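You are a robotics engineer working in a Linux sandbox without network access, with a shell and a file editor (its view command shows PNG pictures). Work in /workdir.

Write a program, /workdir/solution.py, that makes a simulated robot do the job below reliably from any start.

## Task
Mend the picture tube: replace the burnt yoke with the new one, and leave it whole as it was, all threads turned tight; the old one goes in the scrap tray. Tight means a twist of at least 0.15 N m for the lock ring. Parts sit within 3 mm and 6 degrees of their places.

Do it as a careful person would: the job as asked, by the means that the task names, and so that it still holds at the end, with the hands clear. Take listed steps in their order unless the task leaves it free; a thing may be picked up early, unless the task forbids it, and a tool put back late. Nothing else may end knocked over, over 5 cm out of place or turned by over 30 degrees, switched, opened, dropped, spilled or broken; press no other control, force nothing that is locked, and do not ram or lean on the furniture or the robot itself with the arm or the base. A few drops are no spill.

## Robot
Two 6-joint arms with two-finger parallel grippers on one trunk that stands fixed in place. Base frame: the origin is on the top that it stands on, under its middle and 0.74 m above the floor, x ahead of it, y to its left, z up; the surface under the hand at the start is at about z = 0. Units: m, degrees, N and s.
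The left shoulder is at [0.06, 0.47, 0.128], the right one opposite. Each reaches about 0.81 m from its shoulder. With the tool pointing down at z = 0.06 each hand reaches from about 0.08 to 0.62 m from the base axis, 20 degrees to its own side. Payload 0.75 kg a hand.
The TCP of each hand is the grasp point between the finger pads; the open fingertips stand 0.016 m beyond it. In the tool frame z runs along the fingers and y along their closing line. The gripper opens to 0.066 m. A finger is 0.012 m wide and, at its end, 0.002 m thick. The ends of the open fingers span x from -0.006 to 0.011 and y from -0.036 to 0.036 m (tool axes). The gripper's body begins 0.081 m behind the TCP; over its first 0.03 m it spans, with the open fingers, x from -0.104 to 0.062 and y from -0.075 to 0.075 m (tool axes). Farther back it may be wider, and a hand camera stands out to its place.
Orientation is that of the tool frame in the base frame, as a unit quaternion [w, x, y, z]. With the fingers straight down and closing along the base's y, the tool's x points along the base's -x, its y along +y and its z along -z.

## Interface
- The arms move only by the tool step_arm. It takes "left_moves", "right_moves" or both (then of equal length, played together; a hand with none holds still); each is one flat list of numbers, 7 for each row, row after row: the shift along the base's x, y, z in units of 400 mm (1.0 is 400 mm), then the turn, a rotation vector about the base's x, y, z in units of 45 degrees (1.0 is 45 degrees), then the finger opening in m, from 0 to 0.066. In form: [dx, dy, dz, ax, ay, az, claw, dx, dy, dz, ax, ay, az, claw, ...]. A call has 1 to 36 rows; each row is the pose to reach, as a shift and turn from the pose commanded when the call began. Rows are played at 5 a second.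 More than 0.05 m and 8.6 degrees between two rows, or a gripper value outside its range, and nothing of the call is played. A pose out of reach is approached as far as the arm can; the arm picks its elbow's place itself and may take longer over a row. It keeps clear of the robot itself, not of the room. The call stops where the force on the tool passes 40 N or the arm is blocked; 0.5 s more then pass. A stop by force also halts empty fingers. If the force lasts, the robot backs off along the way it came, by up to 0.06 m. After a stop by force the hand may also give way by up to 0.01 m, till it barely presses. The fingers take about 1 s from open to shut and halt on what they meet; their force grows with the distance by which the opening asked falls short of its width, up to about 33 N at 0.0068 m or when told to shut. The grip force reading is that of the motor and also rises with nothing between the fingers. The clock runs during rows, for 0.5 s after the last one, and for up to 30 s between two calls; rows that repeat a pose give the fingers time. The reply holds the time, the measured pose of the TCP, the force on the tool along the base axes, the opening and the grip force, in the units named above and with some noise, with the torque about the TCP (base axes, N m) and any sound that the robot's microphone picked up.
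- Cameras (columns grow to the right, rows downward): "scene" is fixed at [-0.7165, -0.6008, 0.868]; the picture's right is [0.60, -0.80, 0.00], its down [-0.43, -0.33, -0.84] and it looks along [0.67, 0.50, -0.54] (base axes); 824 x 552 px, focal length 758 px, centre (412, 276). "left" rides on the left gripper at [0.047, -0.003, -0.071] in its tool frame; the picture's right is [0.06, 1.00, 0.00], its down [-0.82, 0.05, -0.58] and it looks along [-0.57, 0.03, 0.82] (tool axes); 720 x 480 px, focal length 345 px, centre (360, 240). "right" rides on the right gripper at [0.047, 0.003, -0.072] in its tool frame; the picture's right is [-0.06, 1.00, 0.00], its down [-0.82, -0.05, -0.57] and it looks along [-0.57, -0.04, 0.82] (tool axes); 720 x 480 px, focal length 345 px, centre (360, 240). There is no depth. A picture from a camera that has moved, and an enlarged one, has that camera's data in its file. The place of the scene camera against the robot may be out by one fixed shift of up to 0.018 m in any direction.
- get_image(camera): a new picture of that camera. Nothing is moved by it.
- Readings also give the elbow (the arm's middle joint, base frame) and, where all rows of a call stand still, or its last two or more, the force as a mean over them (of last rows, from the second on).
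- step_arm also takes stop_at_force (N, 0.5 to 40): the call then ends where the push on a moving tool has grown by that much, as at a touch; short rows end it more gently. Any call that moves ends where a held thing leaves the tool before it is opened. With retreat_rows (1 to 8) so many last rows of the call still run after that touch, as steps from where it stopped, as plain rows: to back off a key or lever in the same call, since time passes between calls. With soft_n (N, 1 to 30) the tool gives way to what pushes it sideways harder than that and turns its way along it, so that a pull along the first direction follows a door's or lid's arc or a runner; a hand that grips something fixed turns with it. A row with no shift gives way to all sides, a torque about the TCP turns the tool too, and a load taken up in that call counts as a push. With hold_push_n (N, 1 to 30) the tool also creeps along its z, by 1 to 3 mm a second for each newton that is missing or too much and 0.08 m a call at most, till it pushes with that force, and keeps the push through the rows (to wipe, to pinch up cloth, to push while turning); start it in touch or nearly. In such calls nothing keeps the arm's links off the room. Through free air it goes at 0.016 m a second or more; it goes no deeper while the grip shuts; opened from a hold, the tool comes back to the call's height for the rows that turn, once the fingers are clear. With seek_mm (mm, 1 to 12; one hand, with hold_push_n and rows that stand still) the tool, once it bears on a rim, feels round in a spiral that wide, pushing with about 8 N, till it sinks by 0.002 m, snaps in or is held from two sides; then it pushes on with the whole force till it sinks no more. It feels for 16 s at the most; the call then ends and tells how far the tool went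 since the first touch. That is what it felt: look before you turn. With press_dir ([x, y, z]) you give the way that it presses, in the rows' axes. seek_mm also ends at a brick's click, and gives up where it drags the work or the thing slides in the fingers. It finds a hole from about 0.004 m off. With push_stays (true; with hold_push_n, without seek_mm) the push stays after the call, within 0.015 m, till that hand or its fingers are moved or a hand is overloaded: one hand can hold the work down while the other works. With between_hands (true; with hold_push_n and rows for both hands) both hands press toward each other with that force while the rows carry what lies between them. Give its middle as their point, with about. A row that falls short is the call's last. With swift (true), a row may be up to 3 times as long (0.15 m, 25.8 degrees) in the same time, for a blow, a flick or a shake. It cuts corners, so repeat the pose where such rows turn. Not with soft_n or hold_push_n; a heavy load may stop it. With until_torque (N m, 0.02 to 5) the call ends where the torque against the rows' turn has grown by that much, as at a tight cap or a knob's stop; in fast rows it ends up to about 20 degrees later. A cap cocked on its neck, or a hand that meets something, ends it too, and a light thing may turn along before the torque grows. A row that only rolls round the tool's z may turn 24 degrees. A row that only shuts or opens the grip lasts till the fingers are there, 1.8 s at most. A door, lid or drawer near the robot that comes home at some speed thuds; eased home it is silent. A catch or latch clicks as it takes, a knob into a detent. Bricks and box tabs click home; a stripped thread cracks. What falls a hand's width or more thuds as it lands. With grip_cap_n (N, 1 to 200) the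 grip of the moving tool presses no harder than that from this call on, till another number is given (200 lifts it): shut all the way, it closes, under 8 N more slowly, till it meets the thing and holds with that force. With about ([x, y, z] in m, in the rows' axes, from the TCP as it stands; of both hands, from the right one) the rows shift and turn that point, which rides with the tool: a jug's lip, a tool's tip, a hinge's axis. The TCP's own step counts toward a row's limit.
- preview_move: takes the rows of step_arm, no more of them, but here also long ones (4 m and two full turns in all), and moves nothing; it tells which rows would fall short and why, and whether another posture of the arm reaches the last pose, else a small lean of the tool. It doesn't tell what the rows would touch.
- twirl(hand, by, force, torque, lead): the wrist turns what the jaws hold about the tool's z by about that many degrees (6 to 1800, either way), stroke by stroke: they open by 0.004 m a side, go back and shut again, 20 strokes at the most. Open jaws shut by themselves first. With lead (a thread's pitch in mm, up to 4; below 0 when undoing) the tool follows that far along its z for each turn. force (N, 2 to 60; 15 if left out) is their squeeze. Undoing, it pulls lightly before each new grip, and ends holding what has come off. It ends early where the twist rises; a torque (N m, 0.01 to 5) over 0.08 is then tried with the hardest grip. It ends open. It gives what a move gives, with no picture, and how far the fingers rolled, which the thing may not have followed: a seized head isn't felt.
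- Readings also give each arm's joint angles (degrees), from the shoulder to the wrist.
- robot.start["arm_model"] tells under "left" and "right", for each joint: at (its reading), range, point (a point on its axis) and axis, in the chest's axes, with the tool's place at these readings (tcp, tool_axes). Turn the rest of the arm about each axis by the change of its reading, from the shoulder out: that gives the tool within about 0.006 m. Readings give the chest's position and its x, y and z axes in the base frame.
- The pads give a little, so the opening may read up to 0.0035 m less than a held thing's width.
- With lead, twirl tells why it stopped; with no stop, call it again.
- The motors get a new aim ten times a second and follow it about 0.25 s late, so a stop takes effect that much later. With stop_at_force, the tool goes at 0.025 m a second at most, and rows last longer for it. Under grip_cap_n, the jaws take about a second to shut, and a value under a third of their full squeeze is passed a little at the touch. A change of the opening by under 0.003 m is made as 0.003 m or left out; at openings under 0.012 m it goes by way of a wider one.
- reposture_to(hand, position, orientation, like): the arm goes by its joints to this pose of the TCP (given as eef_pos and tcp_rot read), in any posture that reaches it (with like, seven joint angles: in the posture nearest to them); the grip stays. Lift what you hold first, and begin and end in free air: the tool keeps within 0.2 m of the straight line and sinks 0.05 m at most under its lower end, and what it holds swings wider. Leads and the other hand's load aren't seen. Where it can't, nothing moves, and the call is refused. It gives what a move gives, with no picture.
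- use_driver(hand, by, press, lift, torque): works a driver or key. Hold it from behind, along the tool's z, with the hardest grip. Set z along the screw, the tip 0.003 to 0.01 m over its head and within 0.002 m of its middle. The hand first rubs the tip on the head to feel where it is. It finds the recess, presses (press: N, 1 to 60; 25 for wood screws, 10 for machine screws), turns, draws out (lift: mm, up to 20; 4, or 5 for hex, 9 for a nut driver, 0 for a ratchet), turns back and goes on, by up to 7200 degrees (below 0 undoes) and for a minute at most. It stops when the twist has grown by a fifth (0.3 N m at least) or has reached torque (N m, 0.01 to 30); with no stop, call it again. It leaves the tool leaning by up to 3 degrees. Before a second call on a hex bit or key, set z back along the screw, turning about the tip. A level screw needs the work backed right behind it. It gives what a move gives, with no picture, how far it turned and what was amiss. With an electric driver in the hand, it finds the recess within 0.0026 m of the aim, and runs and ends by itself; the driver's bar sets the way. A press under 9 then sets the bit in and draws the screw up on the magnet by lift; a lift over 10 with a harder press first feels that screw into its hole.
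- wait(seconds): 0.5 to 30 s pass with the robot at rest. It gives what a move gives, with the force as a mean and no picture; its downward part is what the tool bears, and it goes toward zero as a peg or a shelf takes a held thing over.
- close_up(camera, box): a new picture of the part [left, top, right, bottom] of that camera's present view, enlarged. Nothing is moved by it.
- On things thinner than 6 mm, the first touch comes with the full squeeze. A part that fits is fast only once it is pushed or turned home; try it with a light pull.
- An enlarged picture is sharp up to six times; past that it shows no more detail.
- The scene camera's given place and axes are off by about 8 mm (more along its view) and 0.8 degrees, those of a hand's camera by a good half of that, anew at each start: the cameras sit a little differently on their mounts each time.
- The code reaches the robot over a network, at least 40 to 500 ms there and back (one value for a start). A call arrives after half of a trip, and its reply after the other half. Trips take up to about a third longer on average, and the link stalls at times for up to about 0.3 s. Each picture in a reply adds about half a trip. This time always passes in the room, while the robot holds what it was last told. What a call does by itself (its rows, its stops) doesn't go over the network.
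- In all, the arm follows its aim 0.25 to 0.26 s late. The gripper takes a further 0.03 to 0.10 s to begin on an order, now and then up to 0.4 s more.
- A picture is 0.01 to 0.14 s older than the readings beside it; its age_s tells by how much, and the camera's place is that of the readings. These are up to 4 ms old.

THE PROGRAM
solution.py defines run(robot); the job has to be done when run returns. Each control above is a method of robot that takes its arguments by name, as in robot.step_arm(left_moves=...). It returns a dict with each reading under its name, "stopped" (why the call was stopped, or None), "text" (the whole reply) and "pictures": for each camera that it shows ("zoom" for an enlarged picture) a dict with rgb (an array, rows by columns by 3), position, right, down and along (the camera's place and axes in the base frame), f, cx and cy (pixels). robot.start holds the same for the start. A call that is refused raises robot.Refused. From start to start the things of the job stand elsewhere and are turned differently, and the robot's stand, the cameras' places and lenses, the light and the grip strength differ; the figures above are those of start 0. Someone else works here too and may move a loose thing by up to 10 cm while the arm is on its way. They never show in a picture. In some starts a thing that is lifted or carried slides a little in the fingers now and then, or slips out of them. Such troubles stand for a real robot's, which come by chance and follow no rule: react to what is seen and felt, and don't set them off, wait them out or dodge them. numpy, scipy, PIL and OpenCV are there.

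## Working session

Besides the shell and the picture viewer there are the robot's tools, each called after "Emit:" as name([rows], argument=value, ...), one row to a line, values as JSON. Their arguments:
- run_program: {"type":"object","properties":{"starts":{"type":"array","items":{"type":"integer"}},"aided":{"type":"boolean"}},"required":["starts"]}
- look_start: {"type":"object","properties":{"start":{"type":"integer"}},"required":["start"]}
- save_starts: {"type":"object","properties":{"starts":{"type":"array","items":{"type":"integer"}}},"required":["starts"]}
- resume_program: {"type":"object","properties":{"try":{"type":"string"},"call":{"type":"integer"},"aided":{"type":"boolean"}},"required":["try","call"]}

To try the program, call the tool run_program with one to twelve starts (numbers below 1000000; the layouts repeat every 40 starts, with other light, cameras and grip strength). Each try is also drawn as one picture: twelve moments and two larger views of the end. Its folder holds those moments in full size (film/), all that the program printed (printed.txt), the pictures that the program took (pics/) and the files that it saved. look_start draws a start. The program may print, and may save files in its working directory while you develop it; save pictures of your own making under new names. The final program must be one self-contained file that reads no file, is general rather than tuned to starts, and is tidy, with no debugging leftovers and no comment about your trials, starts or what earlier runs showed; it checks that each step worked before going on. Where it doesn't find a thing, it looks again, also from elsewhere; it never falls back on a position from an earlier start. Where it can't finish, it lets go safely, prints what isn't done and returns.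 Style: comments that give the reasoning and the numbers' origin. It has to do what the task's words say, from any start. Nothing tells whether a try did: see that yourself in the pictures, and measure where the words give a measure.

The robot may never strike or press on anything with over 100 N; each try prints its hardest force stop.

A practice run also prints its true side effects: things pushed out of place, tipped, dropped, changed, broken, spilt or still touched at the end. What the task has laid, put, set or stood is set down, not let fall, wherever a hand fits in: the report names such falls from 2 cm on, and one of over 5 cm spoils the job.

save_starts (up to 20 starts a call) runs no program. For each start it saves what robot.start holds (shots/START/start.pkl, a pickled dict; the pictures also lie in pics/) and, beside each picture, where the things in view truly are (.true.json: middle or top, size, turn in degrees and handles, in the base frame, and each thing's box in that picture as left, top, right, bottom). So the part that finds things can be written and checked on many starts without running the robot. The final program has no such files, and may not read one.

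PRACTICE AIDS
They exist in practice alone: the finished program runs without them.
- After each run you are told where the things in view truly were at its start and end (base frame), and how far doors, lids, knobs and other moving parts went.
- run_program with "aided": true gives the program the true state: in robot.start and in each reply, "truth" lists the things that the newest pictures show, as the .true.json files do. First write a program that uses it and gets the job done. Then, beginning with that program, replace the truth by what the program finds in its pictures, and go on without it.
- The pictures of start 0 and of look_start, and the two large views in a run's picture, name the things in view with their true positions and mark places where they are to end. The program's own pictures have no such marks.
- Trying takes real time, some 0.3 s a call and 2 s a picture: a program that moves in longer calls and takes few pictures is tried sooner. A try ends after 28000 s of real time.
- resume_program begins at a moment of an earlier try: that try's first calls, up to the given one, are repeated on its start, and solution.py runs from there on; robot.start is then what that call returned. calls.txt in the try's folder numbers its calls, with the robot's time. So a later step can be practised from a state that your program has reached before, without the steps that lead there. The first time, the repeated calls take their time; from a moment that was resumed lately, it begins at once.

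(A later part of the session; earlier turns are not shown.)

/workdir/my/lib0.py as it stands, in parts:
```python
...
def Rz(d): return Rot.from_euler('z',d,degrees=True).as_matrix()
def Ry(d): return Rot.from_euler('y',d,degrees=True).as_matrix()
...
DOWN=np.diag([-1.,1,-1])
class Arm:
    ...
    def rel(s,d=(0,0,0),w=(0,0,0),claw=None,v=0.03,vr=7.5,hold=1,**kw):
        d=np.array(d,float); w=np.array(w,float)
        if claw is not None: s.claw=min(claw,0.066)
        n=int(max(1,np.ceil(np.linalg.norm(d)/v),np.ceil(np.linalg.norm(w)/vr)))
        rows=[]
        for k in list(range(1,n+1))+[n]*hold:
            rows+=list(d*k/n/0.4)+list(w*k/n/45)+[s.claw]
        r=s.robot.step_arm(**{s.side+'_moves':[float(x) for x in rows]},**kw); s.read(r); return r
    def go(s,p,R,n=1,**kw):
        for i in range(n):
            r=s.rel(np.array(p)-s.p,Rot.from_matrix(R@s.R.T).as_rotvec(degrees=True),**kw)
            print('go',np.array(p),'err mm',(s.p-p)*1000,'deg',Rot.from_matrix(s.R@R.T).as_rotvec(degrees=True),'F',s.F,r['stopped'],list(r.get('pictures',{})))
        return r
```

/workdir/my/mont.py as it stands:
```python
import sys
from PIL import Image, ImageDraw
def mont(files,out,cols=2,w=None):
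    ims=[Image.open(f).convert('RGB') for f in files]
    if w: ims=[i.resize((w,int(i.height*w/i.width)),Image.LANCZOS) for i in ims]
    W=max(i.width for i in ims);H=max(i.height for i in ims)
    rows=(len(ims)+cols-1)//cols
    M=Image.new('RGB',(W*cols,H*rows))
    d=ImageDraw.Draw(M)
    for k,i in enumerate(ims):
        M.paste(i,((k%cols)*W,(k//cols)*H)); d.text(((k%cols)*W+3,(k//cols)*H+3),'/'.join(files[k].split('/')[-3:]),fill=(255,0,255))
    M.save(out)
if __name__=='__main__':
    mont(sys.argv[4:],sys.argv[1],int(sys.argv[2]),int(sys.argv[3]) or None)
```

View /workdir/my/a.png

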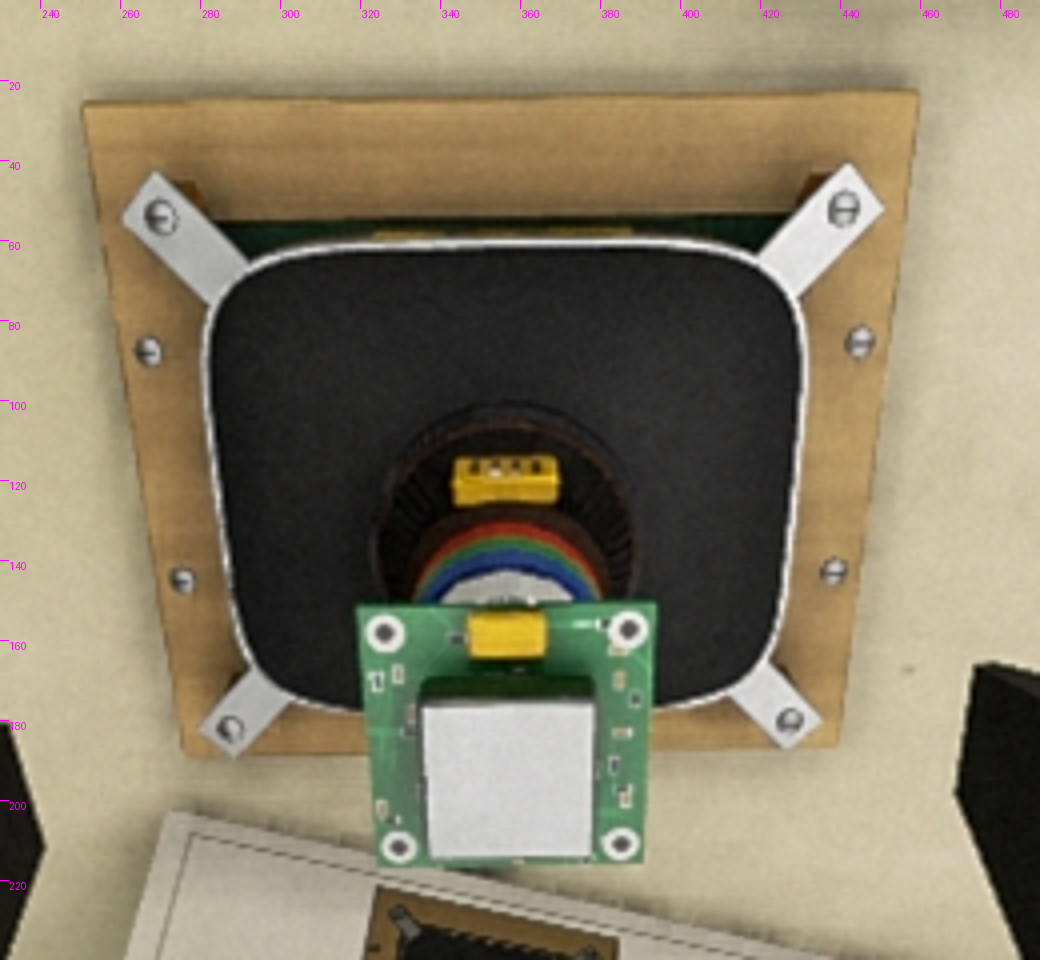

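View /workdir/my/b.png

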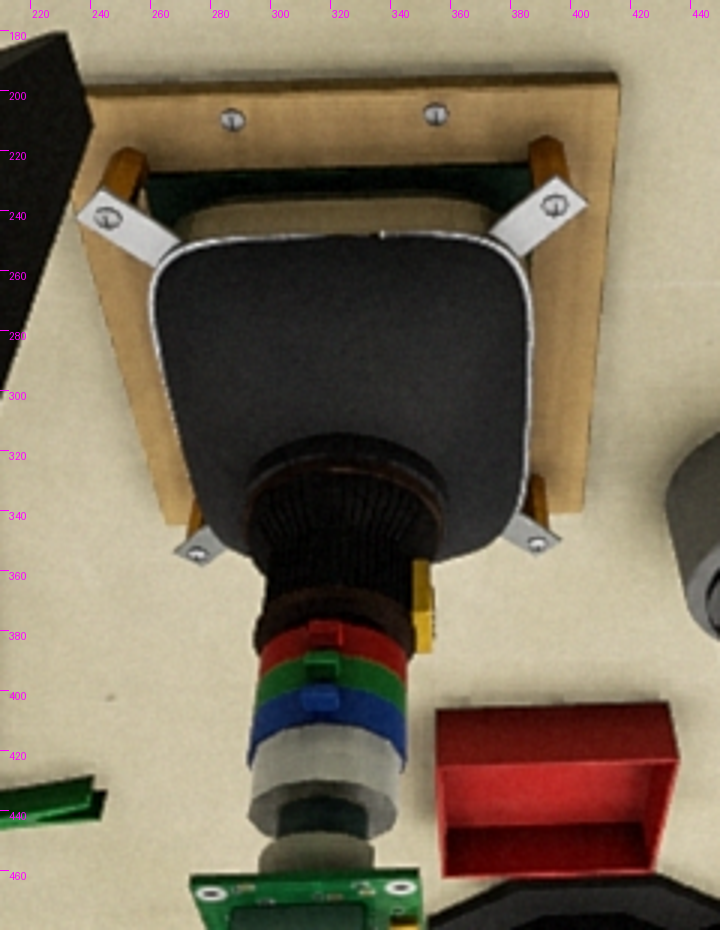

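```bash
cd /workdir; cat > my/ba0.py <<'EOF'
import numpy as np, pickle
from scipy.optimize import least_squares
from scipy.spatial.transform import Rotation as Rot
np.set_printoptions(precision=4,suppress=True,linewidth=200)
L=pickle.load(open('runs/006_start0/L.pkl','rb'))
obs={1:((230,0),4,[('w',1,-1,84,102),('w',-1,-1,918,91),('w',1,1,184,757),('w',-1,1,839,745),
('b',1,-1,161,217),('b',-1,-1,844,208),('b',1,1,231,730),('b',-1,1,790,720),
('s',1,-1,148,352),('s',-1,-1,860,342),('s',1,1,182,580),('s',-1,1,833,571),
('p',1,-1,357,605),('p',-1,-1,657,602),('p',1,1,376,867),('p',-1,1,644,863),
('h',1,-1,385,633),('h',-1,-1,629,629),('h',1,1,399,847),('h',-1,1,621,844)]),
11:((210,170),3,[('w',1,-1,620,84),('w',-1,-1,583,512),('w',-1,1,165,526),('b',1,1,108,217),('b',1,-1,555,206),('b',-1,1,197,554),('b',-1,-1,538,544),('s',1,1,232,120),('s',1,-1,435,114),('p',1,1,191,877),('p',1,-1,421,869),('h',1,1,212,893),('h',1,-1,401,887)])}
Rt=Rot.from_euler('z',-90,degrees=True).as_matrix(); ct=np.array([.17,-.1,0])
def cam(i,x):
    p=L[i]['pic']; R=np.c_[p['right'],p['down'],p['along']]
    return Rot.from_rotvec(x[:3]).as_matrix()@R, p['position']+x[3:6]
def dims(x): return dict(w=x[0:3],b=x[3:6],s=x[6:9],p=np.array([.023,.023,x[9]]),h=np.array([x[10],x[10],x[9]]))
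def res(x):
    D=dims(x); r=[]
    for k,(i,(o,s,O)) in enumerate(obs.items()):
        R,c=cam(i,x[11+6*k:]); p=L[i]['pic']
        for n,a,b,u,v in O:
            P=R.T@(Rt@(D[n]*[a,b,1])+ct-c)
            r+=[p['f']*P[0]/P[2]+p['cx']-(o[0]+u/s), p['f']*P[1]/P[2]+p['cy']-(o[1]+v/s)]
    r.append((x[9]-0.188)*1e4)
    return r
x0=np.r_[.095,.075,.008,.08,.06,.04,.085,.03,.01,.188,.019,np.zeros(12)]
s=least_squares(res,x0); print(dims(s.x),np.std(s.fun))
for k,i in enumerate(obs):
    x=s.x[11+6*k:]; R,c=cam(i,x); l=L[i]
    print('rot err',np.degrees(x[:3]),'cam shift',x[3:6]*1e3,'tcp shift',1e3*(Rot.from_rotvec(x[:3]).as_matrix()@(l['p']-l['pic']['position'])+c-l['p']))
for l in L:
    p=l['pic']; print(l['R'].T@(p['position']-l['p']), l['R'].T@p['right'], l['R'].T@p['along'],p['f'],p['age_s'])
print(L[1]['truth'])
EOF
python3 my/ba0.py
```

```text
{'w': array([0.0988, 0.0843, 0.0101]), 'b': array([0.0774, 0.0628, 0.0399]), 's': array([0.0915, 0.0298, 0.0119]), 'p': array([0.023, 0.023, 0.188]), 'h': array([0.0188, 0.0188, 0.188 ])} 0.40756553676206225
rot err [0.7525 1.4186 2.941 ] cam shift [ 1.9496 -3.0853  3.222 ] tcp shift [0.1928 0.2297 2.0725]
rot err [0.3204 1.7213 2.6036] cam shift [0.2939 1.8398 3.4256] tcp shift [-4.0742  2.2637  3.683 ]
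[ 0.0472  0.0026 -0.0712] [-0.06    0.9982 -0.002 ] [-0.575  -0.033   0.8175] 345.2 0.044
[ 0.0472  0.002  -0.0717] [-0.0603  0.9982 -0.002 ] [-0.5756 -0.0332  0.817 ] 345.2 0.021
[ 0.0471  0.0029 -0.0716] [-0.0613  0.9982 -0.0004] [-0.5747 -0.0348  0.8178] 345.2 0.031
[ 0.0471  0.0024 -0.0712] [-0.0604  0.9982  0.    ] [-0.5748 -0.0349  0.8175] 345.2 0.028
[ 0.0479  0.0023 -0.0713] [-0.0613  0.9981  0.001 ] [-0.5752 -0.0362  0.8172] 345.2 0.038
[ 0.0483  0.0025 -0.0711] [-0.0596  0.9983  0.0014] [-0.5743 -0.0354  0.8178] 345.2 0.015
[ 0.0481  0.0027 -0.0716] [-0.061   0.9982  0.    ] [-0.5724 -0.035   0.8192] 345.2 0.016
[ 0.0478  0.0032 -0.0716] [-0.0596  0.9982  0.0007] [-0.5728 -0.0348  0.8189] 345.2 0.036
[ 0.0481  0.0023 -0.0715] [-0.0601  0.9982  0.0012] [-0.5753 -0.0357  0.8172] 345.2 0.027
[ 0.0479  0.0024 -0.0709] [-0.059   0.9983  0.0008] [-0.5757 -0.0348  0.8169] 345.2 0.034
[ 0.0482  0.0024 -0.0714] [-0.0607  0.9981  0.0012] [-0.5755 -0.036   0.817 ] 345.2 0.024
[ 0.0483  0.0023 -0.0715] [-0.0609  0.9981  0.0003] [-0.5749 -0.0355  0.8176] 345.2 0.015
[ 0.048   0.0024 -0.0715] [-0.0603  0.9982  0.0013] [-0.5739 -0.0359  0.8182] 345.2 0.025
[{'name': 'new yoke', 'centre': [0.143, -0.3, 0.022], 'size': [0.056, 0.056, 0.044], 'yaw': 108.0, 'tilt': 0, 'foot_top_z': [0.0, 0.044]}, {'name': 'red magnet ring', 'centre': [0.17, -0.1, 0.133], 'size': [0.05, 0.037, 0.008], 'yaw': -90.0, 'tilt': 0, 'foot_top_z': [0.129, 0.137]}, {'name': 'green magnet ring', 'centre': [0.17, -0.1, 0.141], 'size': [0.05, 0.037, 0.008], 'yaw': -90.0, 'tilt': 0, 'foot_top_z': [0.137, 0.145]}, {'name': 'blue magnet ring', 'centre': [0.17, -0.1, 0.149], 'size': [0.05, 0.037, 0.008], 'yaw': -90.0, 'tilt': 0, 'foot_top_z': [0.145, 0.153]}, {'name': 'lock ring', 'centre': [0.17, -0.1, 0.159], 'size':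 [0.034, 0.034, 0.012], 'yaw': -90.0, 'tilt': 0, 'foot_top_z': [0.153, 0.165]}, {'name': 'neck board', 'centre': [0.17, -0.1, 0.186], 'size': [0.046, 0.046, 0.024], 'yaw': -90.0, 'tilt': 0, 'foot_top_z': [0.174, 0.198]}, {'name': 'burnt yoke', 'centre': [0.17, -0.1, 0.107], 'size': [0.056, 0.056, 0.044], 'yaw': -90.0, 'tilt': 0, 'foot_top_z': [0.085, 0.129]}, {'name': 'scrap', 'top': [0.09, 0.23, 0.004], 'size': [0.12, 0.11], 'yaw': -90.0}, {'name': 'leaflet', 'centre': [0.423, -0.032, 0.133], 'size': [0.42, 0.193, 0.265], 'yaw': -105.0, 'tilt': 0, 'foot_top_z': [0.0, 0.265]}, {'name': 'green peg', 'centre': [0.37, 0.24, 0.008], 'size': [0.074, 0.021, 0.016], 'yaw': -169.0, 'tilt': 0, 'foot_top_z': [0.0, 0.016]}, {'name': 'wire reel', 'centre': [0.585, 0.42, 0.015], 'size': [0.054, 0.054, 0.03], 'yaw': -86.0, 'tilt': 0, 'foot_top_z': [0.0, 0.03]}]
```

```bash
cd /workdir; cat my/lib0.py > solution.py; cat >> solution.py <<'EOF'
def run(robot):
    a=Arm(robot,'right'); b=Arm(robot,'left'); L=[]
    def snap(tag,cam='right',box=None):
        r=robot.get_image(camera=cam) if box is None else robot.close_up(camera=cam,box=box)
        L.append(dict(tag=tag,p=a.p,R=a.R,q=a.q,w=a.width,pic=list(r['pictures'].values())[0],truth=r.get('truth')))
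    def zoom(tag,cam,P,half):
        c=robot.start['pictures']['scene'] if cam=='scene' else None
        d=np.array(P)-c['position']; z=d@c['along']; u=c['f']*(d@c['right'])/z+c['cx']; v=c['f']*(d@c['down'])/z+c['cy']; h=half*c['f']/z
        snap(tag,cam,[max(0,int(u-1.5*h)),max(0,int(v-h)),min(824,int(u+1.5*h)),min(552,int(v+h))])
    a.go([0.25,-0.42,0.15],Rz(-40)@DOWN,n=2)
    for w in (0.066,0.045,0.025,0.0):
        a.rel(claw=w,hold=5); snap('f%g'%w); snap('fz%g'%w,box=[200,120,520,333])
    a.rel(claw=0.05,hold=5)
    a.go([0.17,-0.1,0.30],DOWN,n=1)
    for yaw in (0,45,90,135,180):
        a.go([0.17,-0.1,0.24],Rz(yaw)@DOWN,n=1); zoom('g%d'%yaw,'scene',[0.17,-0.1,0.30],0.13)
    a.rel(claw=0.066,hold=5)
    a.go([0.17,-0.25,0.27],Rz(75)@DOWN,n=1)
    a.go([0.17,-0.18,0.20],Rz(90)@Ry(-35)@DOWN,n=2); snap('side'); snap('sidez',box=[240,20,480,180]); snap('sidez',box=[240,100,480,260])
    pickle.dump(L,open('L.pkl','wb'))
EOF
```

```text
(no output)
```

Emit:
run_program(starts=[0])

```text
start 0: the program ran to its end; ended at 44 s after 33 calls; force stops 0; side effects: none; picture: runs/007_start0/film.png
truly, at the start (base frame, m): new yoke middle [0.143, -0.3, 0.022], turned 108.0 degrees; red magnet ring middle [0.17, -0.1, 0.133], turned -90.0 degrees; green magnet ring middle [0.17, -0.1, 0.141], turned -90.0 degrees; blue magnet ring middle [0.17, -0.1, 0.149], turned -90.0 degrees; lock ring middle [0.17, -0.1, 0.159], turned -90.0 degrees; neck board middle [0.17, -0.1, 0.186], turned -90.0 degrees; burnt yoke middle [0.17, -0.1, 0.107], turned -90.0 degrees; scrap top [0.09, 0.23, 0.004], turned -90.0 degrees; leaflet middle [0.423, -0.032, 0.133], turned -105.0 degrees; green peg middle [0.37, 0.24, 0.008], turned -169.0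 degrees; wire reel middle [0.585, 0.42, 0.015], turned -86.0 degrees
truly, at the end (base frame, m): new yoke middle [0.143, -0.3, 0.022], turned 108.0 degrees; red magnet ring middle [0.17, -0.1, 0.133], turned -90.0 degrees; green magnet ring middle [0.17, -0.1, 0.141], turned -90.0 degrees; blue magnet ring middle [0.17, -0.1, 0.149], turned -90.0 degrees; lock ring middle [0.17, -0.1, 0.159], turned -90.0 degrees; neck board middle [0.17, -0.1, 0.186], turned -90.0 degrees; burnt yoke middle [0.17, -0.1, 0.107], turned -90.0 degrees; scrap top [0.09, 0.23, 0.004], turned -90.0 degrees; leaflet middle [0.423, -0.032, 0.133], turned -105.0 degrees; green peg middle [0.37, 0.24, 0.008], turned -169.0 degrees; wire reel middle [0.585, 0.42, 0.015], turned -86.0 degrees
go [ 0.25 -0.42  0.15] err mm [-1.1  0.   1.1] deg [-0.4207  0.5189  0.3764] F [4.6 1.4 2.3] None []
go [ 0.25 -0.42  0.15] err mm [ 0.3 -0.7 -0.4] deg [-0.0099 -0.3623 -0.1327] F [3.9 1.6 0.9] None []
go [ 0.17 -0.1   0.3 ] err mm [ 0.8 -1.9 -1.4] deg [ 0.2292 -0.4584  0.    ] F [-0.9 -5.8 -4.9] None []
go [ 0.17 -0.1   0.24] err mm [ 1.4  3.3 -5.5] deg [-1.1459  0.2292  0.1146] F [1.6 5.5 3.6] None []
go [ 0.17 -0.1   0.24] err mm [-1.2  1.9 -3.7] deg [-0.6577  1.5879 -0.3332] F [ 0.6  2.7 -1. ] None []
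go [ 0.17 -0.1   0.24] err mm [ 0.5 -0.4  1.2] deg [0.081  1.5397 0.1621] F [1.7 7.5 2.1] None []
go [ 0.17 -0.1   0.24] err mm [ 0.4 -2.2  1.8] deg [-0.3645  1.5149 -0.0282] F [-1.1 -2.  -2.1] None []
go [ 0.17 -0.1   0.24] err mm [-0.5  0.2  2.3] deg [ 0.3438  1.375  -0.1146] F [-0.1 -0.3 -0.1] None []
go [ 0.17 -0.25  0.27] err mm [0.2 2.4 4.3] deg [-1.6638 -0.8434  0.6192] F [1.6 4.3 2.2] None []
go [ 0.17 -0.18  0.2 ] err mm [-1.  -3.2 -1. ] deg [-0.5144  0.7362 -0.4479] F [1.6 4.5 2.4] None []
go [ 0.17 -0.18  0.2 ] err mm [ 0.8 -1.6  0.2] deg [-0.0261 -0.2074 -0.1504] F [0.3 0.9 1.2] None []
```

```bash
cd /workdir; ls runs/007_start0/pics/*.png | tr '\n' ' '; Z=(runs/007_start0/pics/*zoom.png); python3 my/mont.py my/a.png 3 600 ${Z[0]} ${Z[1]} ${Z[3]} ${Z[4]} ${Z[5]} ${Z[6]} ${Z[7]} ${Z[9]} ${Z[10]}
```

```text
runs/007_start0/pics/000_left.png runs/007_start0/pics/000_right.png runs/007_start0/pics/000_scene.png runs/007_start0/pics/005_right.png runs/007_start0/pics/006_zoom.png runs/007_start0/pics/008_right.png runs/007_start0/pics/009_zoom.png runs/007_start0/pics/012_right.png runs/007_start0/pics/013_zoom.png runs/007_start0/pics/015_right.png runs/007_start0/pics/016_zoom.png runs/007_start0/pics/021_zoom.png runs/007_start0/pics/024_zoom.png runs/007_start0/pics/026_zoom.png runs/007_start0/pics/029_zoom.png runs/007_start0/pics/031_zoom.png runs/007_start0/pics/038_right.png runs/007_start0/pics/039_zoom.png runs/007_start0/pics/040_zoom.png 
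```

View /workdir/my/a.png

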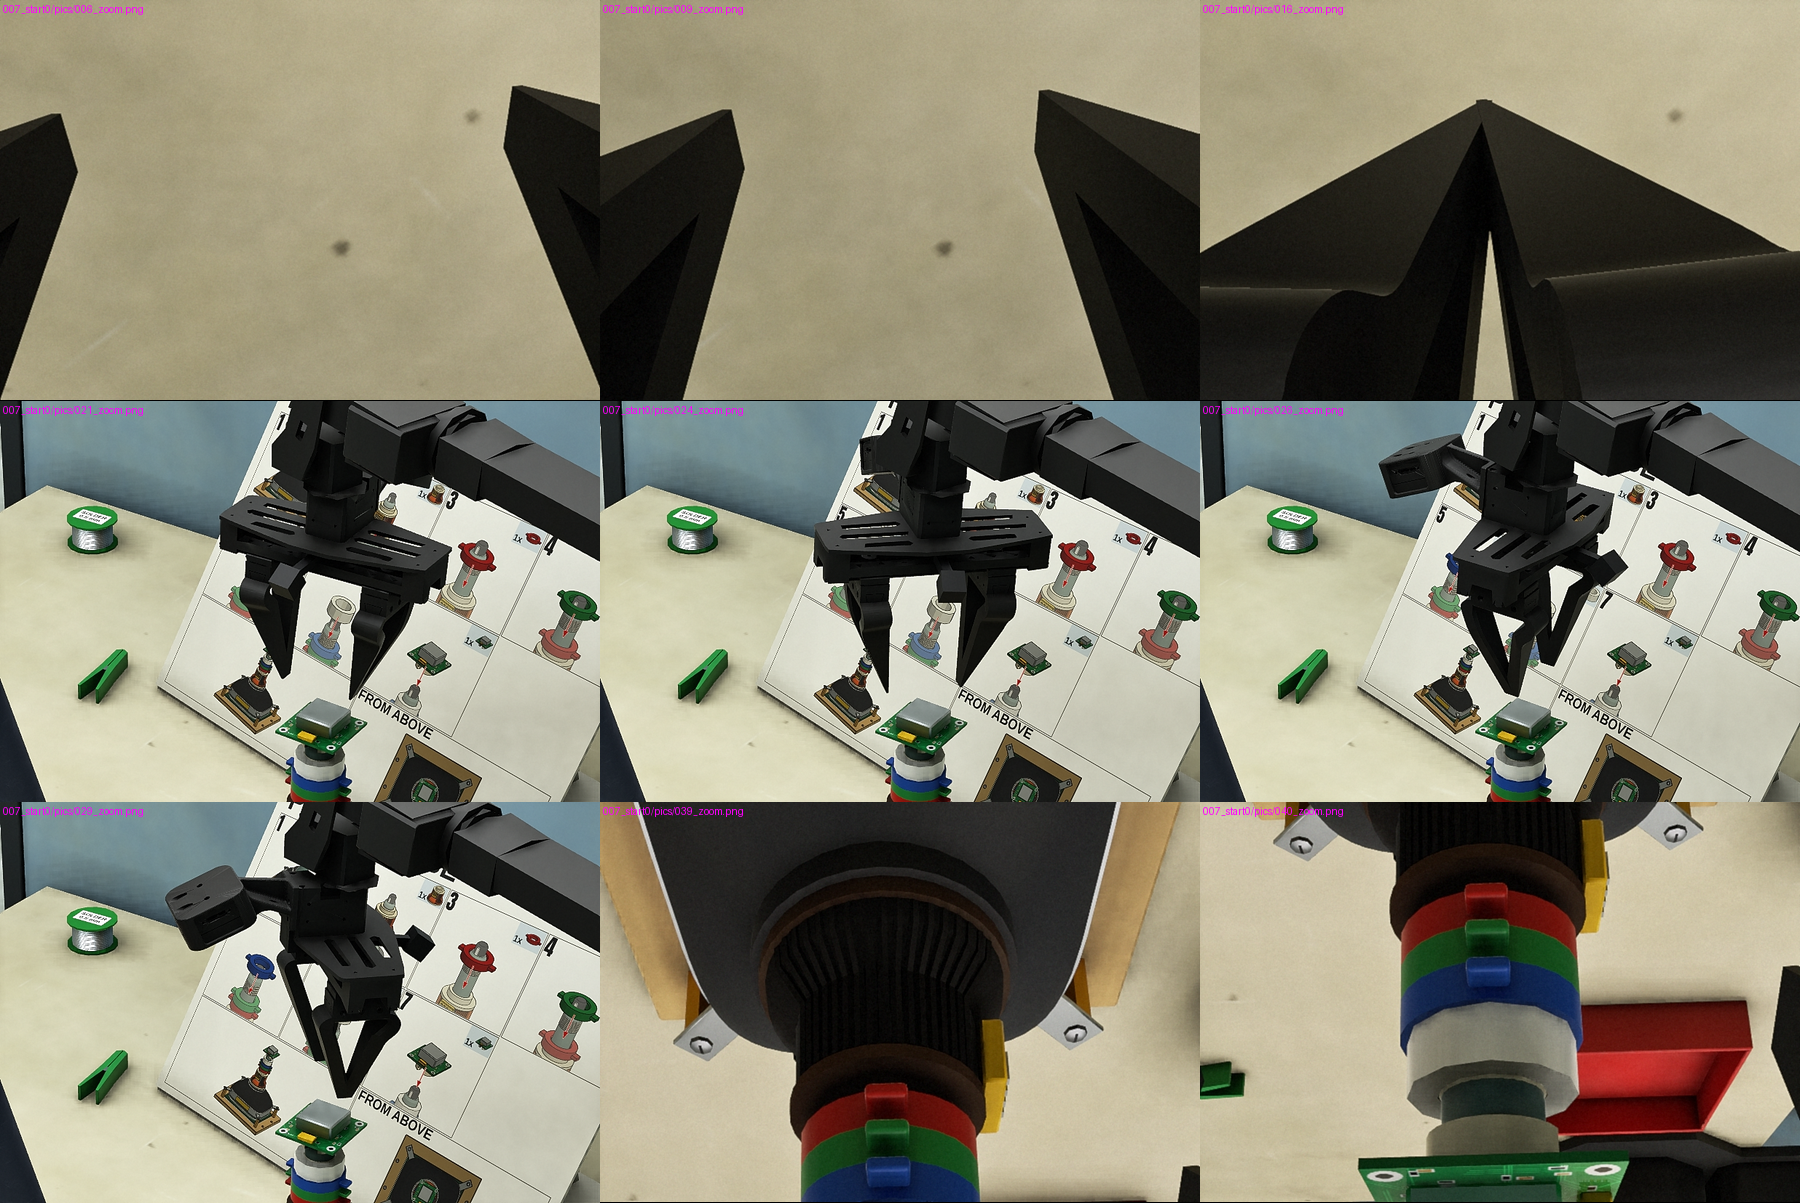

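```bash
cd /workdir; cat > my/vis.py <<'EOF'
import cv2
import numpy as np
from scipy.spatial.transform import Rotation

MM = 0.001

def turn(vector_deg):
    return Rotation.from_rotvec(vector_deg, degrees=True).as_matrix()

def yawed(deg):
    return turn([0, 0, deg])

def turn_of(R):
    return Rotation.from_matrix(R).as_rotvec(degrees=True)

def frame(p=(0, 0, 0), R=np.eye(3)):
    T = np.eye(4)
    T[:3, :3], T[:3, 3] = R, p
    return T

def apply(T, points):
    return np.asarray(points) @ T[:3, :3].T + T[:3, 3]

inv = np.linalg.inv

def yaw_of(T):
    return np.degrees(np.arctan2(T[1, 0] - T[0, 1], T[0, 0] + T[1, 1]))

def wrap(deg, period=360):
    return (deg + period / 2) % period - period / 2

TONES = {
    'red': lambda r, g, b: (r - np.maximum(g, b)) / 0.4,
    'green': lambda r, g, b: (g - np.maximum(r, b)) / 0.2,
    'blue': lambda r, g, b: (b - np.maximum(r, g)) / 0.3,
    'yellow': lambda r, g, b: (np.minimum(r, g) - b + g / 2) / 0.5,
    'copper': lambda r, g, b: (r - g) / 0.3,
    'wood': lambda r, g, b: (r - b) / 0.15,
    'grey': lambda r, g, b: (b - r) / 0.08,
    'light': lambda r, g, b: (r + g + b) / 3 / 0.3,
    'dark': lambda r, g, b: -(r + g + b) / 3 / 0.4,
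    'any': None,
}

class View:
    def __init__(self, picture, shift=np.eye(4)):
        self.rgb = picture['rgb'].astype(np.float32)
        axes = np.column_stack([picture['right'], picture['down'], picture['along']])
        self.T = frame(picture['position'], Rotation.from_matrix(axes).as_matrix()) @ shift
        self.f = picture['f']
        self.centre = np.array([picture['cx'], picture['cy']]) - 0.5
        self.size = np.array(self.rgb.shape[1::-1])
        self.soft = cv2.GaussianBlur(self.rgb, (0, 0), 0.8)

    def project(self, points):
        q = (np.asarray(points) - self.T[:3, 3]) @ self.T[:3, :3]
        return self.f * q[..., :2] / np.maximum(q[..., 2:], 0.005) + self.centre

    def on_plane(self, pixels, z):
        q = (np.asarray(pixels, float) - self.centre) / self.f
        ray = np.concatenate([q, np.ones_like(q[..., :1])], -1) @ self.T[:3, :3].T
        return self.T[:3, 3] + ray * ((z - self.T[2, 3]) / ray[..., 2:])

    def sample(self, pixels):
        pixels = pixels.astype(np.float32)
        return cv2.remap(self.soft, pixels[..., 0], pixels[..., 1], cv2.INTER_LINEAR, borderMode=cv2.BORDER_REPLICATE)

def tone_of(rgb, tone):
    return TONES[tone](*np.moveaxis(np.log(rgb + 10), -1, 0))

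def disc(radius, z, sides=48, phase=0):
    a = np.radians(phase + np.arange(sides) * 360 / sides)
    return np.column_stack([radius * np.cos(a), radius * np.sin(a), np.full(sides, z)]) * MM

def drum(radius, z0, z1, top_radius=None, **shape):
    return np.vstack([disc(radius, z0, **shape), disc(top_radius or radius, z1, **shape)])

def box(x0, x1, y0, y1, z0, z1):
    return np.array([[x, y, z] for x in (x0, x1) for y in (y0, y1) for z in (z0, z1)]) * MM

def outlines(view, solids, spacing=5.0):
    """solids: (points in base frame, tone, group) bottom to top -> rows (solid, i, j, share), pixels, normals"""
    cover = np.zeros(view.size[::-1], np.uint8)
    out = []
    hulls = []
    for pts, tone, *_ in solids:
        px = view.project(pts)
        hulls.append((px, cv2.convexHull(px.astype(np.float32), returnPoints=False)[:, 0]))
    for k in reversed(range(len(solids))):
        px, hull = hulls[k]
        tone = solids[k][1]
        poly = np.round(np.clip(px[hull], -5000, 5000)).astype(np.int32)
        if tone:
            a, b = hull, np.roll(hull, -1)
            step = px[b] - px[a]
            length = np.linalg.norm(step, axis=1) + 1e-9
            ends = np.cumsum(length)
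            s = np.arange(0.5 * spacing, ends[-1], max(spacing, ends[-1] / 400))
            e = np.searchsorted(ends, s)
            share = 1 - (ends[e] - s) / length[e]
            p = view.project(pts_between(solids[k][0], a[e], b[e], share))
            n = np.column_stack([step[e, 1], -step[e, 0]]) / length[e, None]
            ok = np.all((p > 4) & (p < view.size - 5), axis=1)
            ij = np.clip(np.round(p).astype(int), 0, view.size - 1)
            ok &= cover[ij[:, 1], ij[:, 0]] == 0
            for j in range(k):
                if solids[j][1] == tone and tone != 'any':
                    h = hulls[j][0][hulls[j][1]].astype(np.float32)
                    ok &= np.array([cv2.pointPolygonTest(h, (float(x), float(y)), False) < 0 for x, y in p + n], bool)
            out.append((k, a[e][ok], b[e][ok], share[ok], p[ok], n[ok]))
        cv2.fillConvexPoly(cover, poly, 1)
        cv2.polylines(cover, [poly], True, 1, 5)
    return out

def pts_between(points, a, b, share):
    return points[a] + (points[b] - points[a]) * share[:, None]

def find_edges(view, pixels, normals, tone, reach):
    s = np.arange(-np.ceil(reach) - 3, np.ceil(reach) + 4)
    rgb = view.sample(pixels[:, None] + normals[:, None] * s[:, None])
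    slope = np.linalg.norm(rgb[:, 2:] - rgb[:, :-2], axis=2) / 2      # at s[1:-1]
    mid = slope[:, 1:-1]                                                 # at s[2:-2]
    peak = (mid >= slope[:, :-2]) & (mid >= slope[:, 2:])
    if tone == 'any':
        gate = 1.0
    else:
        t = tone_of(rgb, tone)
        gate = np.clip(t[:, :-4] - t[:, 4:], 0, 1)
    quality = peak * gate * mid / (mid + 3)
    best = np.argmax(quality * np.exp(-0.5 * (s[2:-2] / (1.2 * reach)) ** 2), axis=1)
    rows = np.arange(len(best))
    lo, top, hi = (slope[rows, best + k] for k in range(3))
    offset = s[2:-2][best] + np.clip(0.5 * (lo - hi) / np.minimum(lo - 2 * top + hi, -1e-6), -0.5, 0.5)
    return offset, quality[rows, best]

def placed(model, T):
    return [(apply(T, pts), tone) for pts, tone in model]

def fit(view, model, T, sd_mm=(10, 10, 10), sd_deg=(4, 4, 4), reaches=(12, 8, 5, 3, 2.5), cover=(), pivot=None):
    prior = 1 / np.r_[np.broadcast_to(sd_mm, 3) * MM, np.radians(np.broadcast_to(sd_deg, 3))]
    pivot = T[:3, 3].copy() if pivot is None else np.array(pivot)
    x = np.zeros(6)
    def moved(x):
        R = Rotation.from_rotvec(x[3:]).as_matrix()
        return frame(pivot + x[:3] - R @ pivot, R) @ T
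    for reach in reaches:
        now = moved(x)
        P, N, E, Q, K = [], [], [], [], []
        for k, a, b, share, p, n in outlines(view, placed(model, now) + [(c, None) for c in cover]):
            if len(p):
                off, q = find_edges(view, p, n, model[k][1], reach)
                P.append(pts_between(model[k][0], a, b, share)); N.append(n); E.append(p + n * off[:, None]); Q.append(q); K.append(np.full(len(p), k))
        if not P:
            return T, 0.0, None
        P, N, E, Q, K = map(np.concatenate, (P, N, E, Q, K))
        def miss(x):
            return np.sum((view.project(apply(moved(x), P)) - E) * N, axis=1)
        for scale in (reach / 2, reach / 3, reach / 4):
            r = miss(x)
            J = np.column_stack([(miss(x + d) - r) / 1e-5 for d in np.eye(6) * 1e-5])
            w = Q * (Q > 0.2) / (1 + (r / scale) ** 2) ** 2 / max(2.0, scale) ** 2
            H = J.T @ (J * w[:, None]) + np.diag(prior ** 2)
            x -= np.linalg.solve(H, J.T @ (w * r) + prior ** 2 * x)
    r = miss(x)
    good = (np.abs(r) < 1.5) & (Q > 0.3)
    return moved(x), good.mean(), dict(E=E, good=good, r=r, K=K, P=P, N=N, Q=Q, cov=inv(H))

def draw(view, model, T, info=None, cover=(), scale=1):
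    im = cv2.resize(view.rgb.astype(np.uint8), None, fx=scale, fy=scale, interpolation=cv2.INTER_CUBIC)
    for k, a, b, share, p, n in outlines(view, placed(model, T) + [(c, None) for c in cover], 4):
        for x, y in (p + 0.5) * scale - 0.5:
            cv2.circle(im, (int(round(x * 8)), int(round(y * 8))), 6, (0, 255, 255), -1, cv2.LINE_AA, 3)
    if info:
        for (x, y) in (info['E'][~info['good']] + 0.5) * scale - 0.5:
            cv2.circle(im, (int(round(x * 8)), int(round(y * 8))), 8, (255, 0, 255), -1, cv2.LINE_AA, 3)
    return im
EOF
cat > my/fing.py <<'EOF'
import sys; sys.path.insert(0,'my')
from vis import *
import pickle
np.set_printoptions(precision=4,suppress=True,linewidth=200)
L=pickle.load(open('runs/007_start0/L.pkl','rb'))
# silhouette corners of the fingers in the zooms, by polygon approximation
for l in L:
    if l['tag'].startswith('f'):
        g=l['pic']['rgb'].mean(2); m=(g<95).astype(np.uint8)
        m=cv2.morphologyEx(m,cv2.MORPH_OPEN,np.ones((2,2),np.uint8))
        cs,_=cv2.findContours(m,cv2.RETR_LIST,cv2.CHAIN_APPROX_NONE)
        print(l['tag'],l['w'],l['pic']['f'],l['pic']['cx'],l['pic']['cy'])
        for c in cs:
            if cv2.contourArea(c)>1500: print('   ',cv2.approxPolyDP(c,1.5 if 'z' in l['tag'] else 3,True)[:,0].tolist())
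EOF
python3 my/fing.py
```

```text
f0.066 0.066 345.2 360.0 240.0
    [[269, 441], [279, 450], [274, 454], [278, 457], [276, 462], [274, 459], [277, 479], [310, 479], [315, 474], [313, 469], [320, 478], [318, 474], [325, 473], [328, 467], [325, 458], [332, 465], [335, 460], [278, 431], [274, 440]]
    [[366, 433], [366, 452], [380, 462], [410, 461], [425, 449], [422, 429], [412, 422], [384, 421]]
    [[578, 282], [654, 338], [710, 348], [656, 369]]
    [[233, 182], [0, 259], [0, 375], [51, 365], [156, 282], [61, 404], [21, 479], [151, 479], [241, 214]]
    [[475, 167], [470, 200], [529, 350], [441, 393], [444, 413], [450, 411], [450, 398], [522, 363], [538, 392], [542, 380], [582, 479], [719, 479], [719, 465], [668, 384], [691, 368], [707, 363], [710, 366], [712, 359], [719, 356], [719, 225]]
    [[0, 86], [102, 95], [141, 92], [155, 79], [209, 0], [0, 0]]
fz0.066 0.066 776.6 360.0 270.4
    [[73, 137], [62, 137], [0, 158], [0, 479], [94, 207]]
    [[616, 104], [605, 179], [719, 462], [719, 126], [631, 104]]
f0.045 0.045 345.2 360.0 240.0
    [[369, 432], [369, 452], [382, 462], [406, 463], [427, 453], [425, 429], [415, 422], [388, 421]]
    [[256, 420], [259, 430], [267, 429], [267, 435], [275, 442], [268, 441], [268, 449], [279, 457], [275, 479], [342, 479], [341, 465], [345, 463]]
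    [[677, 377], [684, 402], [643, 448], [620, 402], [631, 399], [637, 391], [644, 393], [642, 389], [646, 390], [654, 381], [666, 383]]
    [[577, 345], [655, 360], [665, 366], [610, 388]]
    [[270, 179], [0, 282], [0, 479], [68, 479], [3, 428], [4, 410], [19, 392], [128, 362], [176, 312], [119, 396], [80, 479], [206, 478], [277, 212]]
    [[436, 169], [433, 203], [487, 370], [443, 394], [446, 412], [453, 411], [453, 398], [489, 380], [521, 479], [719, 479], [719, 247], [684, 242]]
    [[0, 89], [141, 96], [158, 79], [206, 12], [210, 0], [0, 0]]
fz0.045 0.045 776.6 360.0 270.4
    [[158, 132], [148, 132], [0, 188], [0, 479], [100, 479], [174, 204]]
    [[528, 110], [522, 183], [617, 479], [719, 479], [719, 162], [542, 109]]
f0.025 0.025 345.2 360.0 240.0
    [[277, 431], [282, 438], [277, 443], [283, 443], [283, 459], [277, 462], [280, 470], [276, 479], [338, 479], [344, 473], [345, 463]]
    [[425, 429], [404, 420], [382, 423], [369, 433], [369, 452], [386, 463], [414, 461], [428, 451]]
    [[187, 363], [142, 458], [112, 426], [112, 404], [128, 384]]
    [[306, 177], [64, 280], [0, 279], [0, 479], [258, 479], [311, 212]]
    [[398, 172], [399, 209], [458, 452], [453, 450], [382, 479], [429, 479], [432, 473], [452, 471], [459, 460], [464, 479], [719, 479], [719, 243], [621, 250]]
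    [[0, 90], [141, 96], [174, 57], [209, 8], [210, 0], [0, 0]]
fz0.025 0.025 776.6 360.0 270.4
    [[239, 128], [224, 129], [0, 226], [0, 479], [196, 479], [251, 199]]
    [[445, 114], [443, 186], [514, 479], [719, 479], [719, 208], [456, 113]]
f0 0.0 345.2 360.0 240.0
    [[719, 344], [673, 363], [643, 298], [605, 260], [575, 249], [515, 255], [349, 174], [175, 271], [96, 273], [79, 278], [48, 297], [26, 319], [0, 366], [0, 450], [7, 460], [0, 468], [0, 479], [332, 479], [335, 459], [337, 462], [333, 455], [355, 243], [381, 423], [369, 433], [370, 454], [386, 463], [388, 479], [698, 479], [668, 438], [676, 416], [677, 384], [688, 385], [687, 379], [695, 377], [706, 383], [709, 376], [715, 379], [717, 375], [719, 382]]
    [[0, 90], [46, 96], [143, 96], [208, 10], [210, 0], [0, 0]]
fz0 0.0 776.6 360.0 270.4
    [[0, 304], [0, 479], [328, 479], [348, 278], [352, 292], [377, 479], [719, 479], [719, 302], [710, 303], [695, 297], [637, 264], [353, 125], [350, 121], [333, 121], [331, 126]]
```

```bash
cd /workdir; cat > my/fing2.py <<'EOF'
import sys; sys.path.insert(0,'my')
from vis import *
import pickle
from scipy.optimize import least_squares
np.set_printoptions(precision=4,suppress=True,linewidth=200)
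def q2R(q): return Rotation.from_quat([q[1],q[2],q[3],q[0]]).as_matrix()
M={}
for h in ('left','right'):
    Ts=[]
    for i in range(40):
        s=pickle.load(open(f'shots/{i}/start.pkl','rb'))
        Ts.append(inv(frame(s[h+'_eef_pos'],q2R(s[h+'_tcp_rot'])))@View(s['pictures'][h]).T)
    Ts=np.array(Ts); M[h]=frame(Ts[:,:3,3].mean(0),Rotation.from_matrix(Ts[:,:3,:3]).mean().as_matrix())
    print(h,M[h],'sd',Ts[:,:3,3].std(0)*1e3,np.std([turn_of(t[:3,:3]@M[h][:3,:3].T) for t in Ts],0))
    print([round(pickle.load(open(f'shots/{i}/start.pkl','rb'))['pictures'][h]['f']) for i in range(40)])
    print(np.round(Ts[:8,:3,3]*1e3,1).tolist())
L=pickle.load(open('runs/007_start0/L.pkl','rb'))
obs={'fz0.066':[(73,137),(616,104),(94,207),(605,179)],'fz0.045':[(158,132),(528,110),(174,204),(522,183)],'fz0.025':[(239,128),(445,114),(251,199),(443,186)]}
lines={'fz0.066':[(0,158),(719,126),(0,479),(719,462)],'fz0.045':[(0,188),(719,162),(100,479),(617,479)],'fz0.025':[(0,226),(719,208),(196,479),(514,479)]}
def res(x):
    r=[]
    for l in L:
        if l['tag'] in obs:
            v=View(l['pic']); v.T=inv(frame(l['p'],l['R']))@v.T; v.T[:3,3]=[0.0475,0.0025,-0.0715]; v.T[:3,:3]=turn(x[7:10])@v.T[:3,:3]
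            w=l['w']/2
            P=[[x[0],x[6]-w-x[1],x[2]],[x[0],x[6]+w+x[1],x[2]],[x[3],x[6]-w-x[4],x[5]],[x[3],x[6]+w+x[4],x[5]]]
            r+=list((v.project(P)-obs[l['tag']]).ravel())
    return np.r_[r,x[7:10]]
s=least_squares(res,[.006,0,.016,-.006,0,.016,0,0,0,0]); print(s.x,s.fun.std())
EOF
python3 my/fing2.py
```

```text
left [[ 0.06   -0.8165 -0.5742  0.0475]
 [ 0.9982  0.0492  0.0344 -0.0028]
 [ 0.0001 -0.5753  0.818  -0.0709]
 [ 0.      0.      0.      1.    ]] sd [0.4042 0.2864 0.4512] [0.0635 0.0754 0.0662]
[345, 345, 345, 345, 345, 345, 345, 345, 345, 345, 345, 345, 345, 345, 345, 345, 345, 345, 345, 345, 345, 345, 345, 345, 345, 345, 345, 345, 345, 345, 345, 345, 345, 345, 345, 345, 345, 345, 345, 345]
[[47.9, -3.2, -70.5], [47.4, -2.7, -70.8], [47.6, -2.5, -71.3], [47.3, -3.3, -71.0], [47.7, -2.3, -71.0], [47.8, -2.7, -71.1], [47.6, -2.5, -71.2], [46.3, -3.0, -69.3]]
right [[-0.0597 -0.8164 -0.5744  0.0476]
 [ 0.9982 -0.049  -0.0341  0.0028]
 [-0.0003 -0.5754  0.8178 -0.0714]
 [ 0.      0.      0.      1.    ]] sd [0.6473 0.4629 0.5541] [0.0616 0.0914 0.0598]
[345, 345, 345, 345, 345, 345, 345, 345, 345, 345, 345, 345, 345, 345, 345, 345, 345, 345, 345, 345, 345, 345, 345, 345, 345, 345, 345, 345, 345, 345, 345, 345, 345, 345, 345, 345, 345, 345, 345, 345]
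[[47.1, 2.3, -71.6], [47.9, 3.4, -71.6], [47.8, 2.9, -71.6], [44.6, 2.9, -68.3], [48.3, 3.0, -71.3], [47.8, 2.2, -71.4], [48.2, 3.1, -71.5], [46.9, 2.7, -71.5]]
[ 0.0081  0.0001  0.0162 -0.0015 -0.0002  0.0154 -0.0021 -0.0591  0.      0.2163] 0.709459976221986
```

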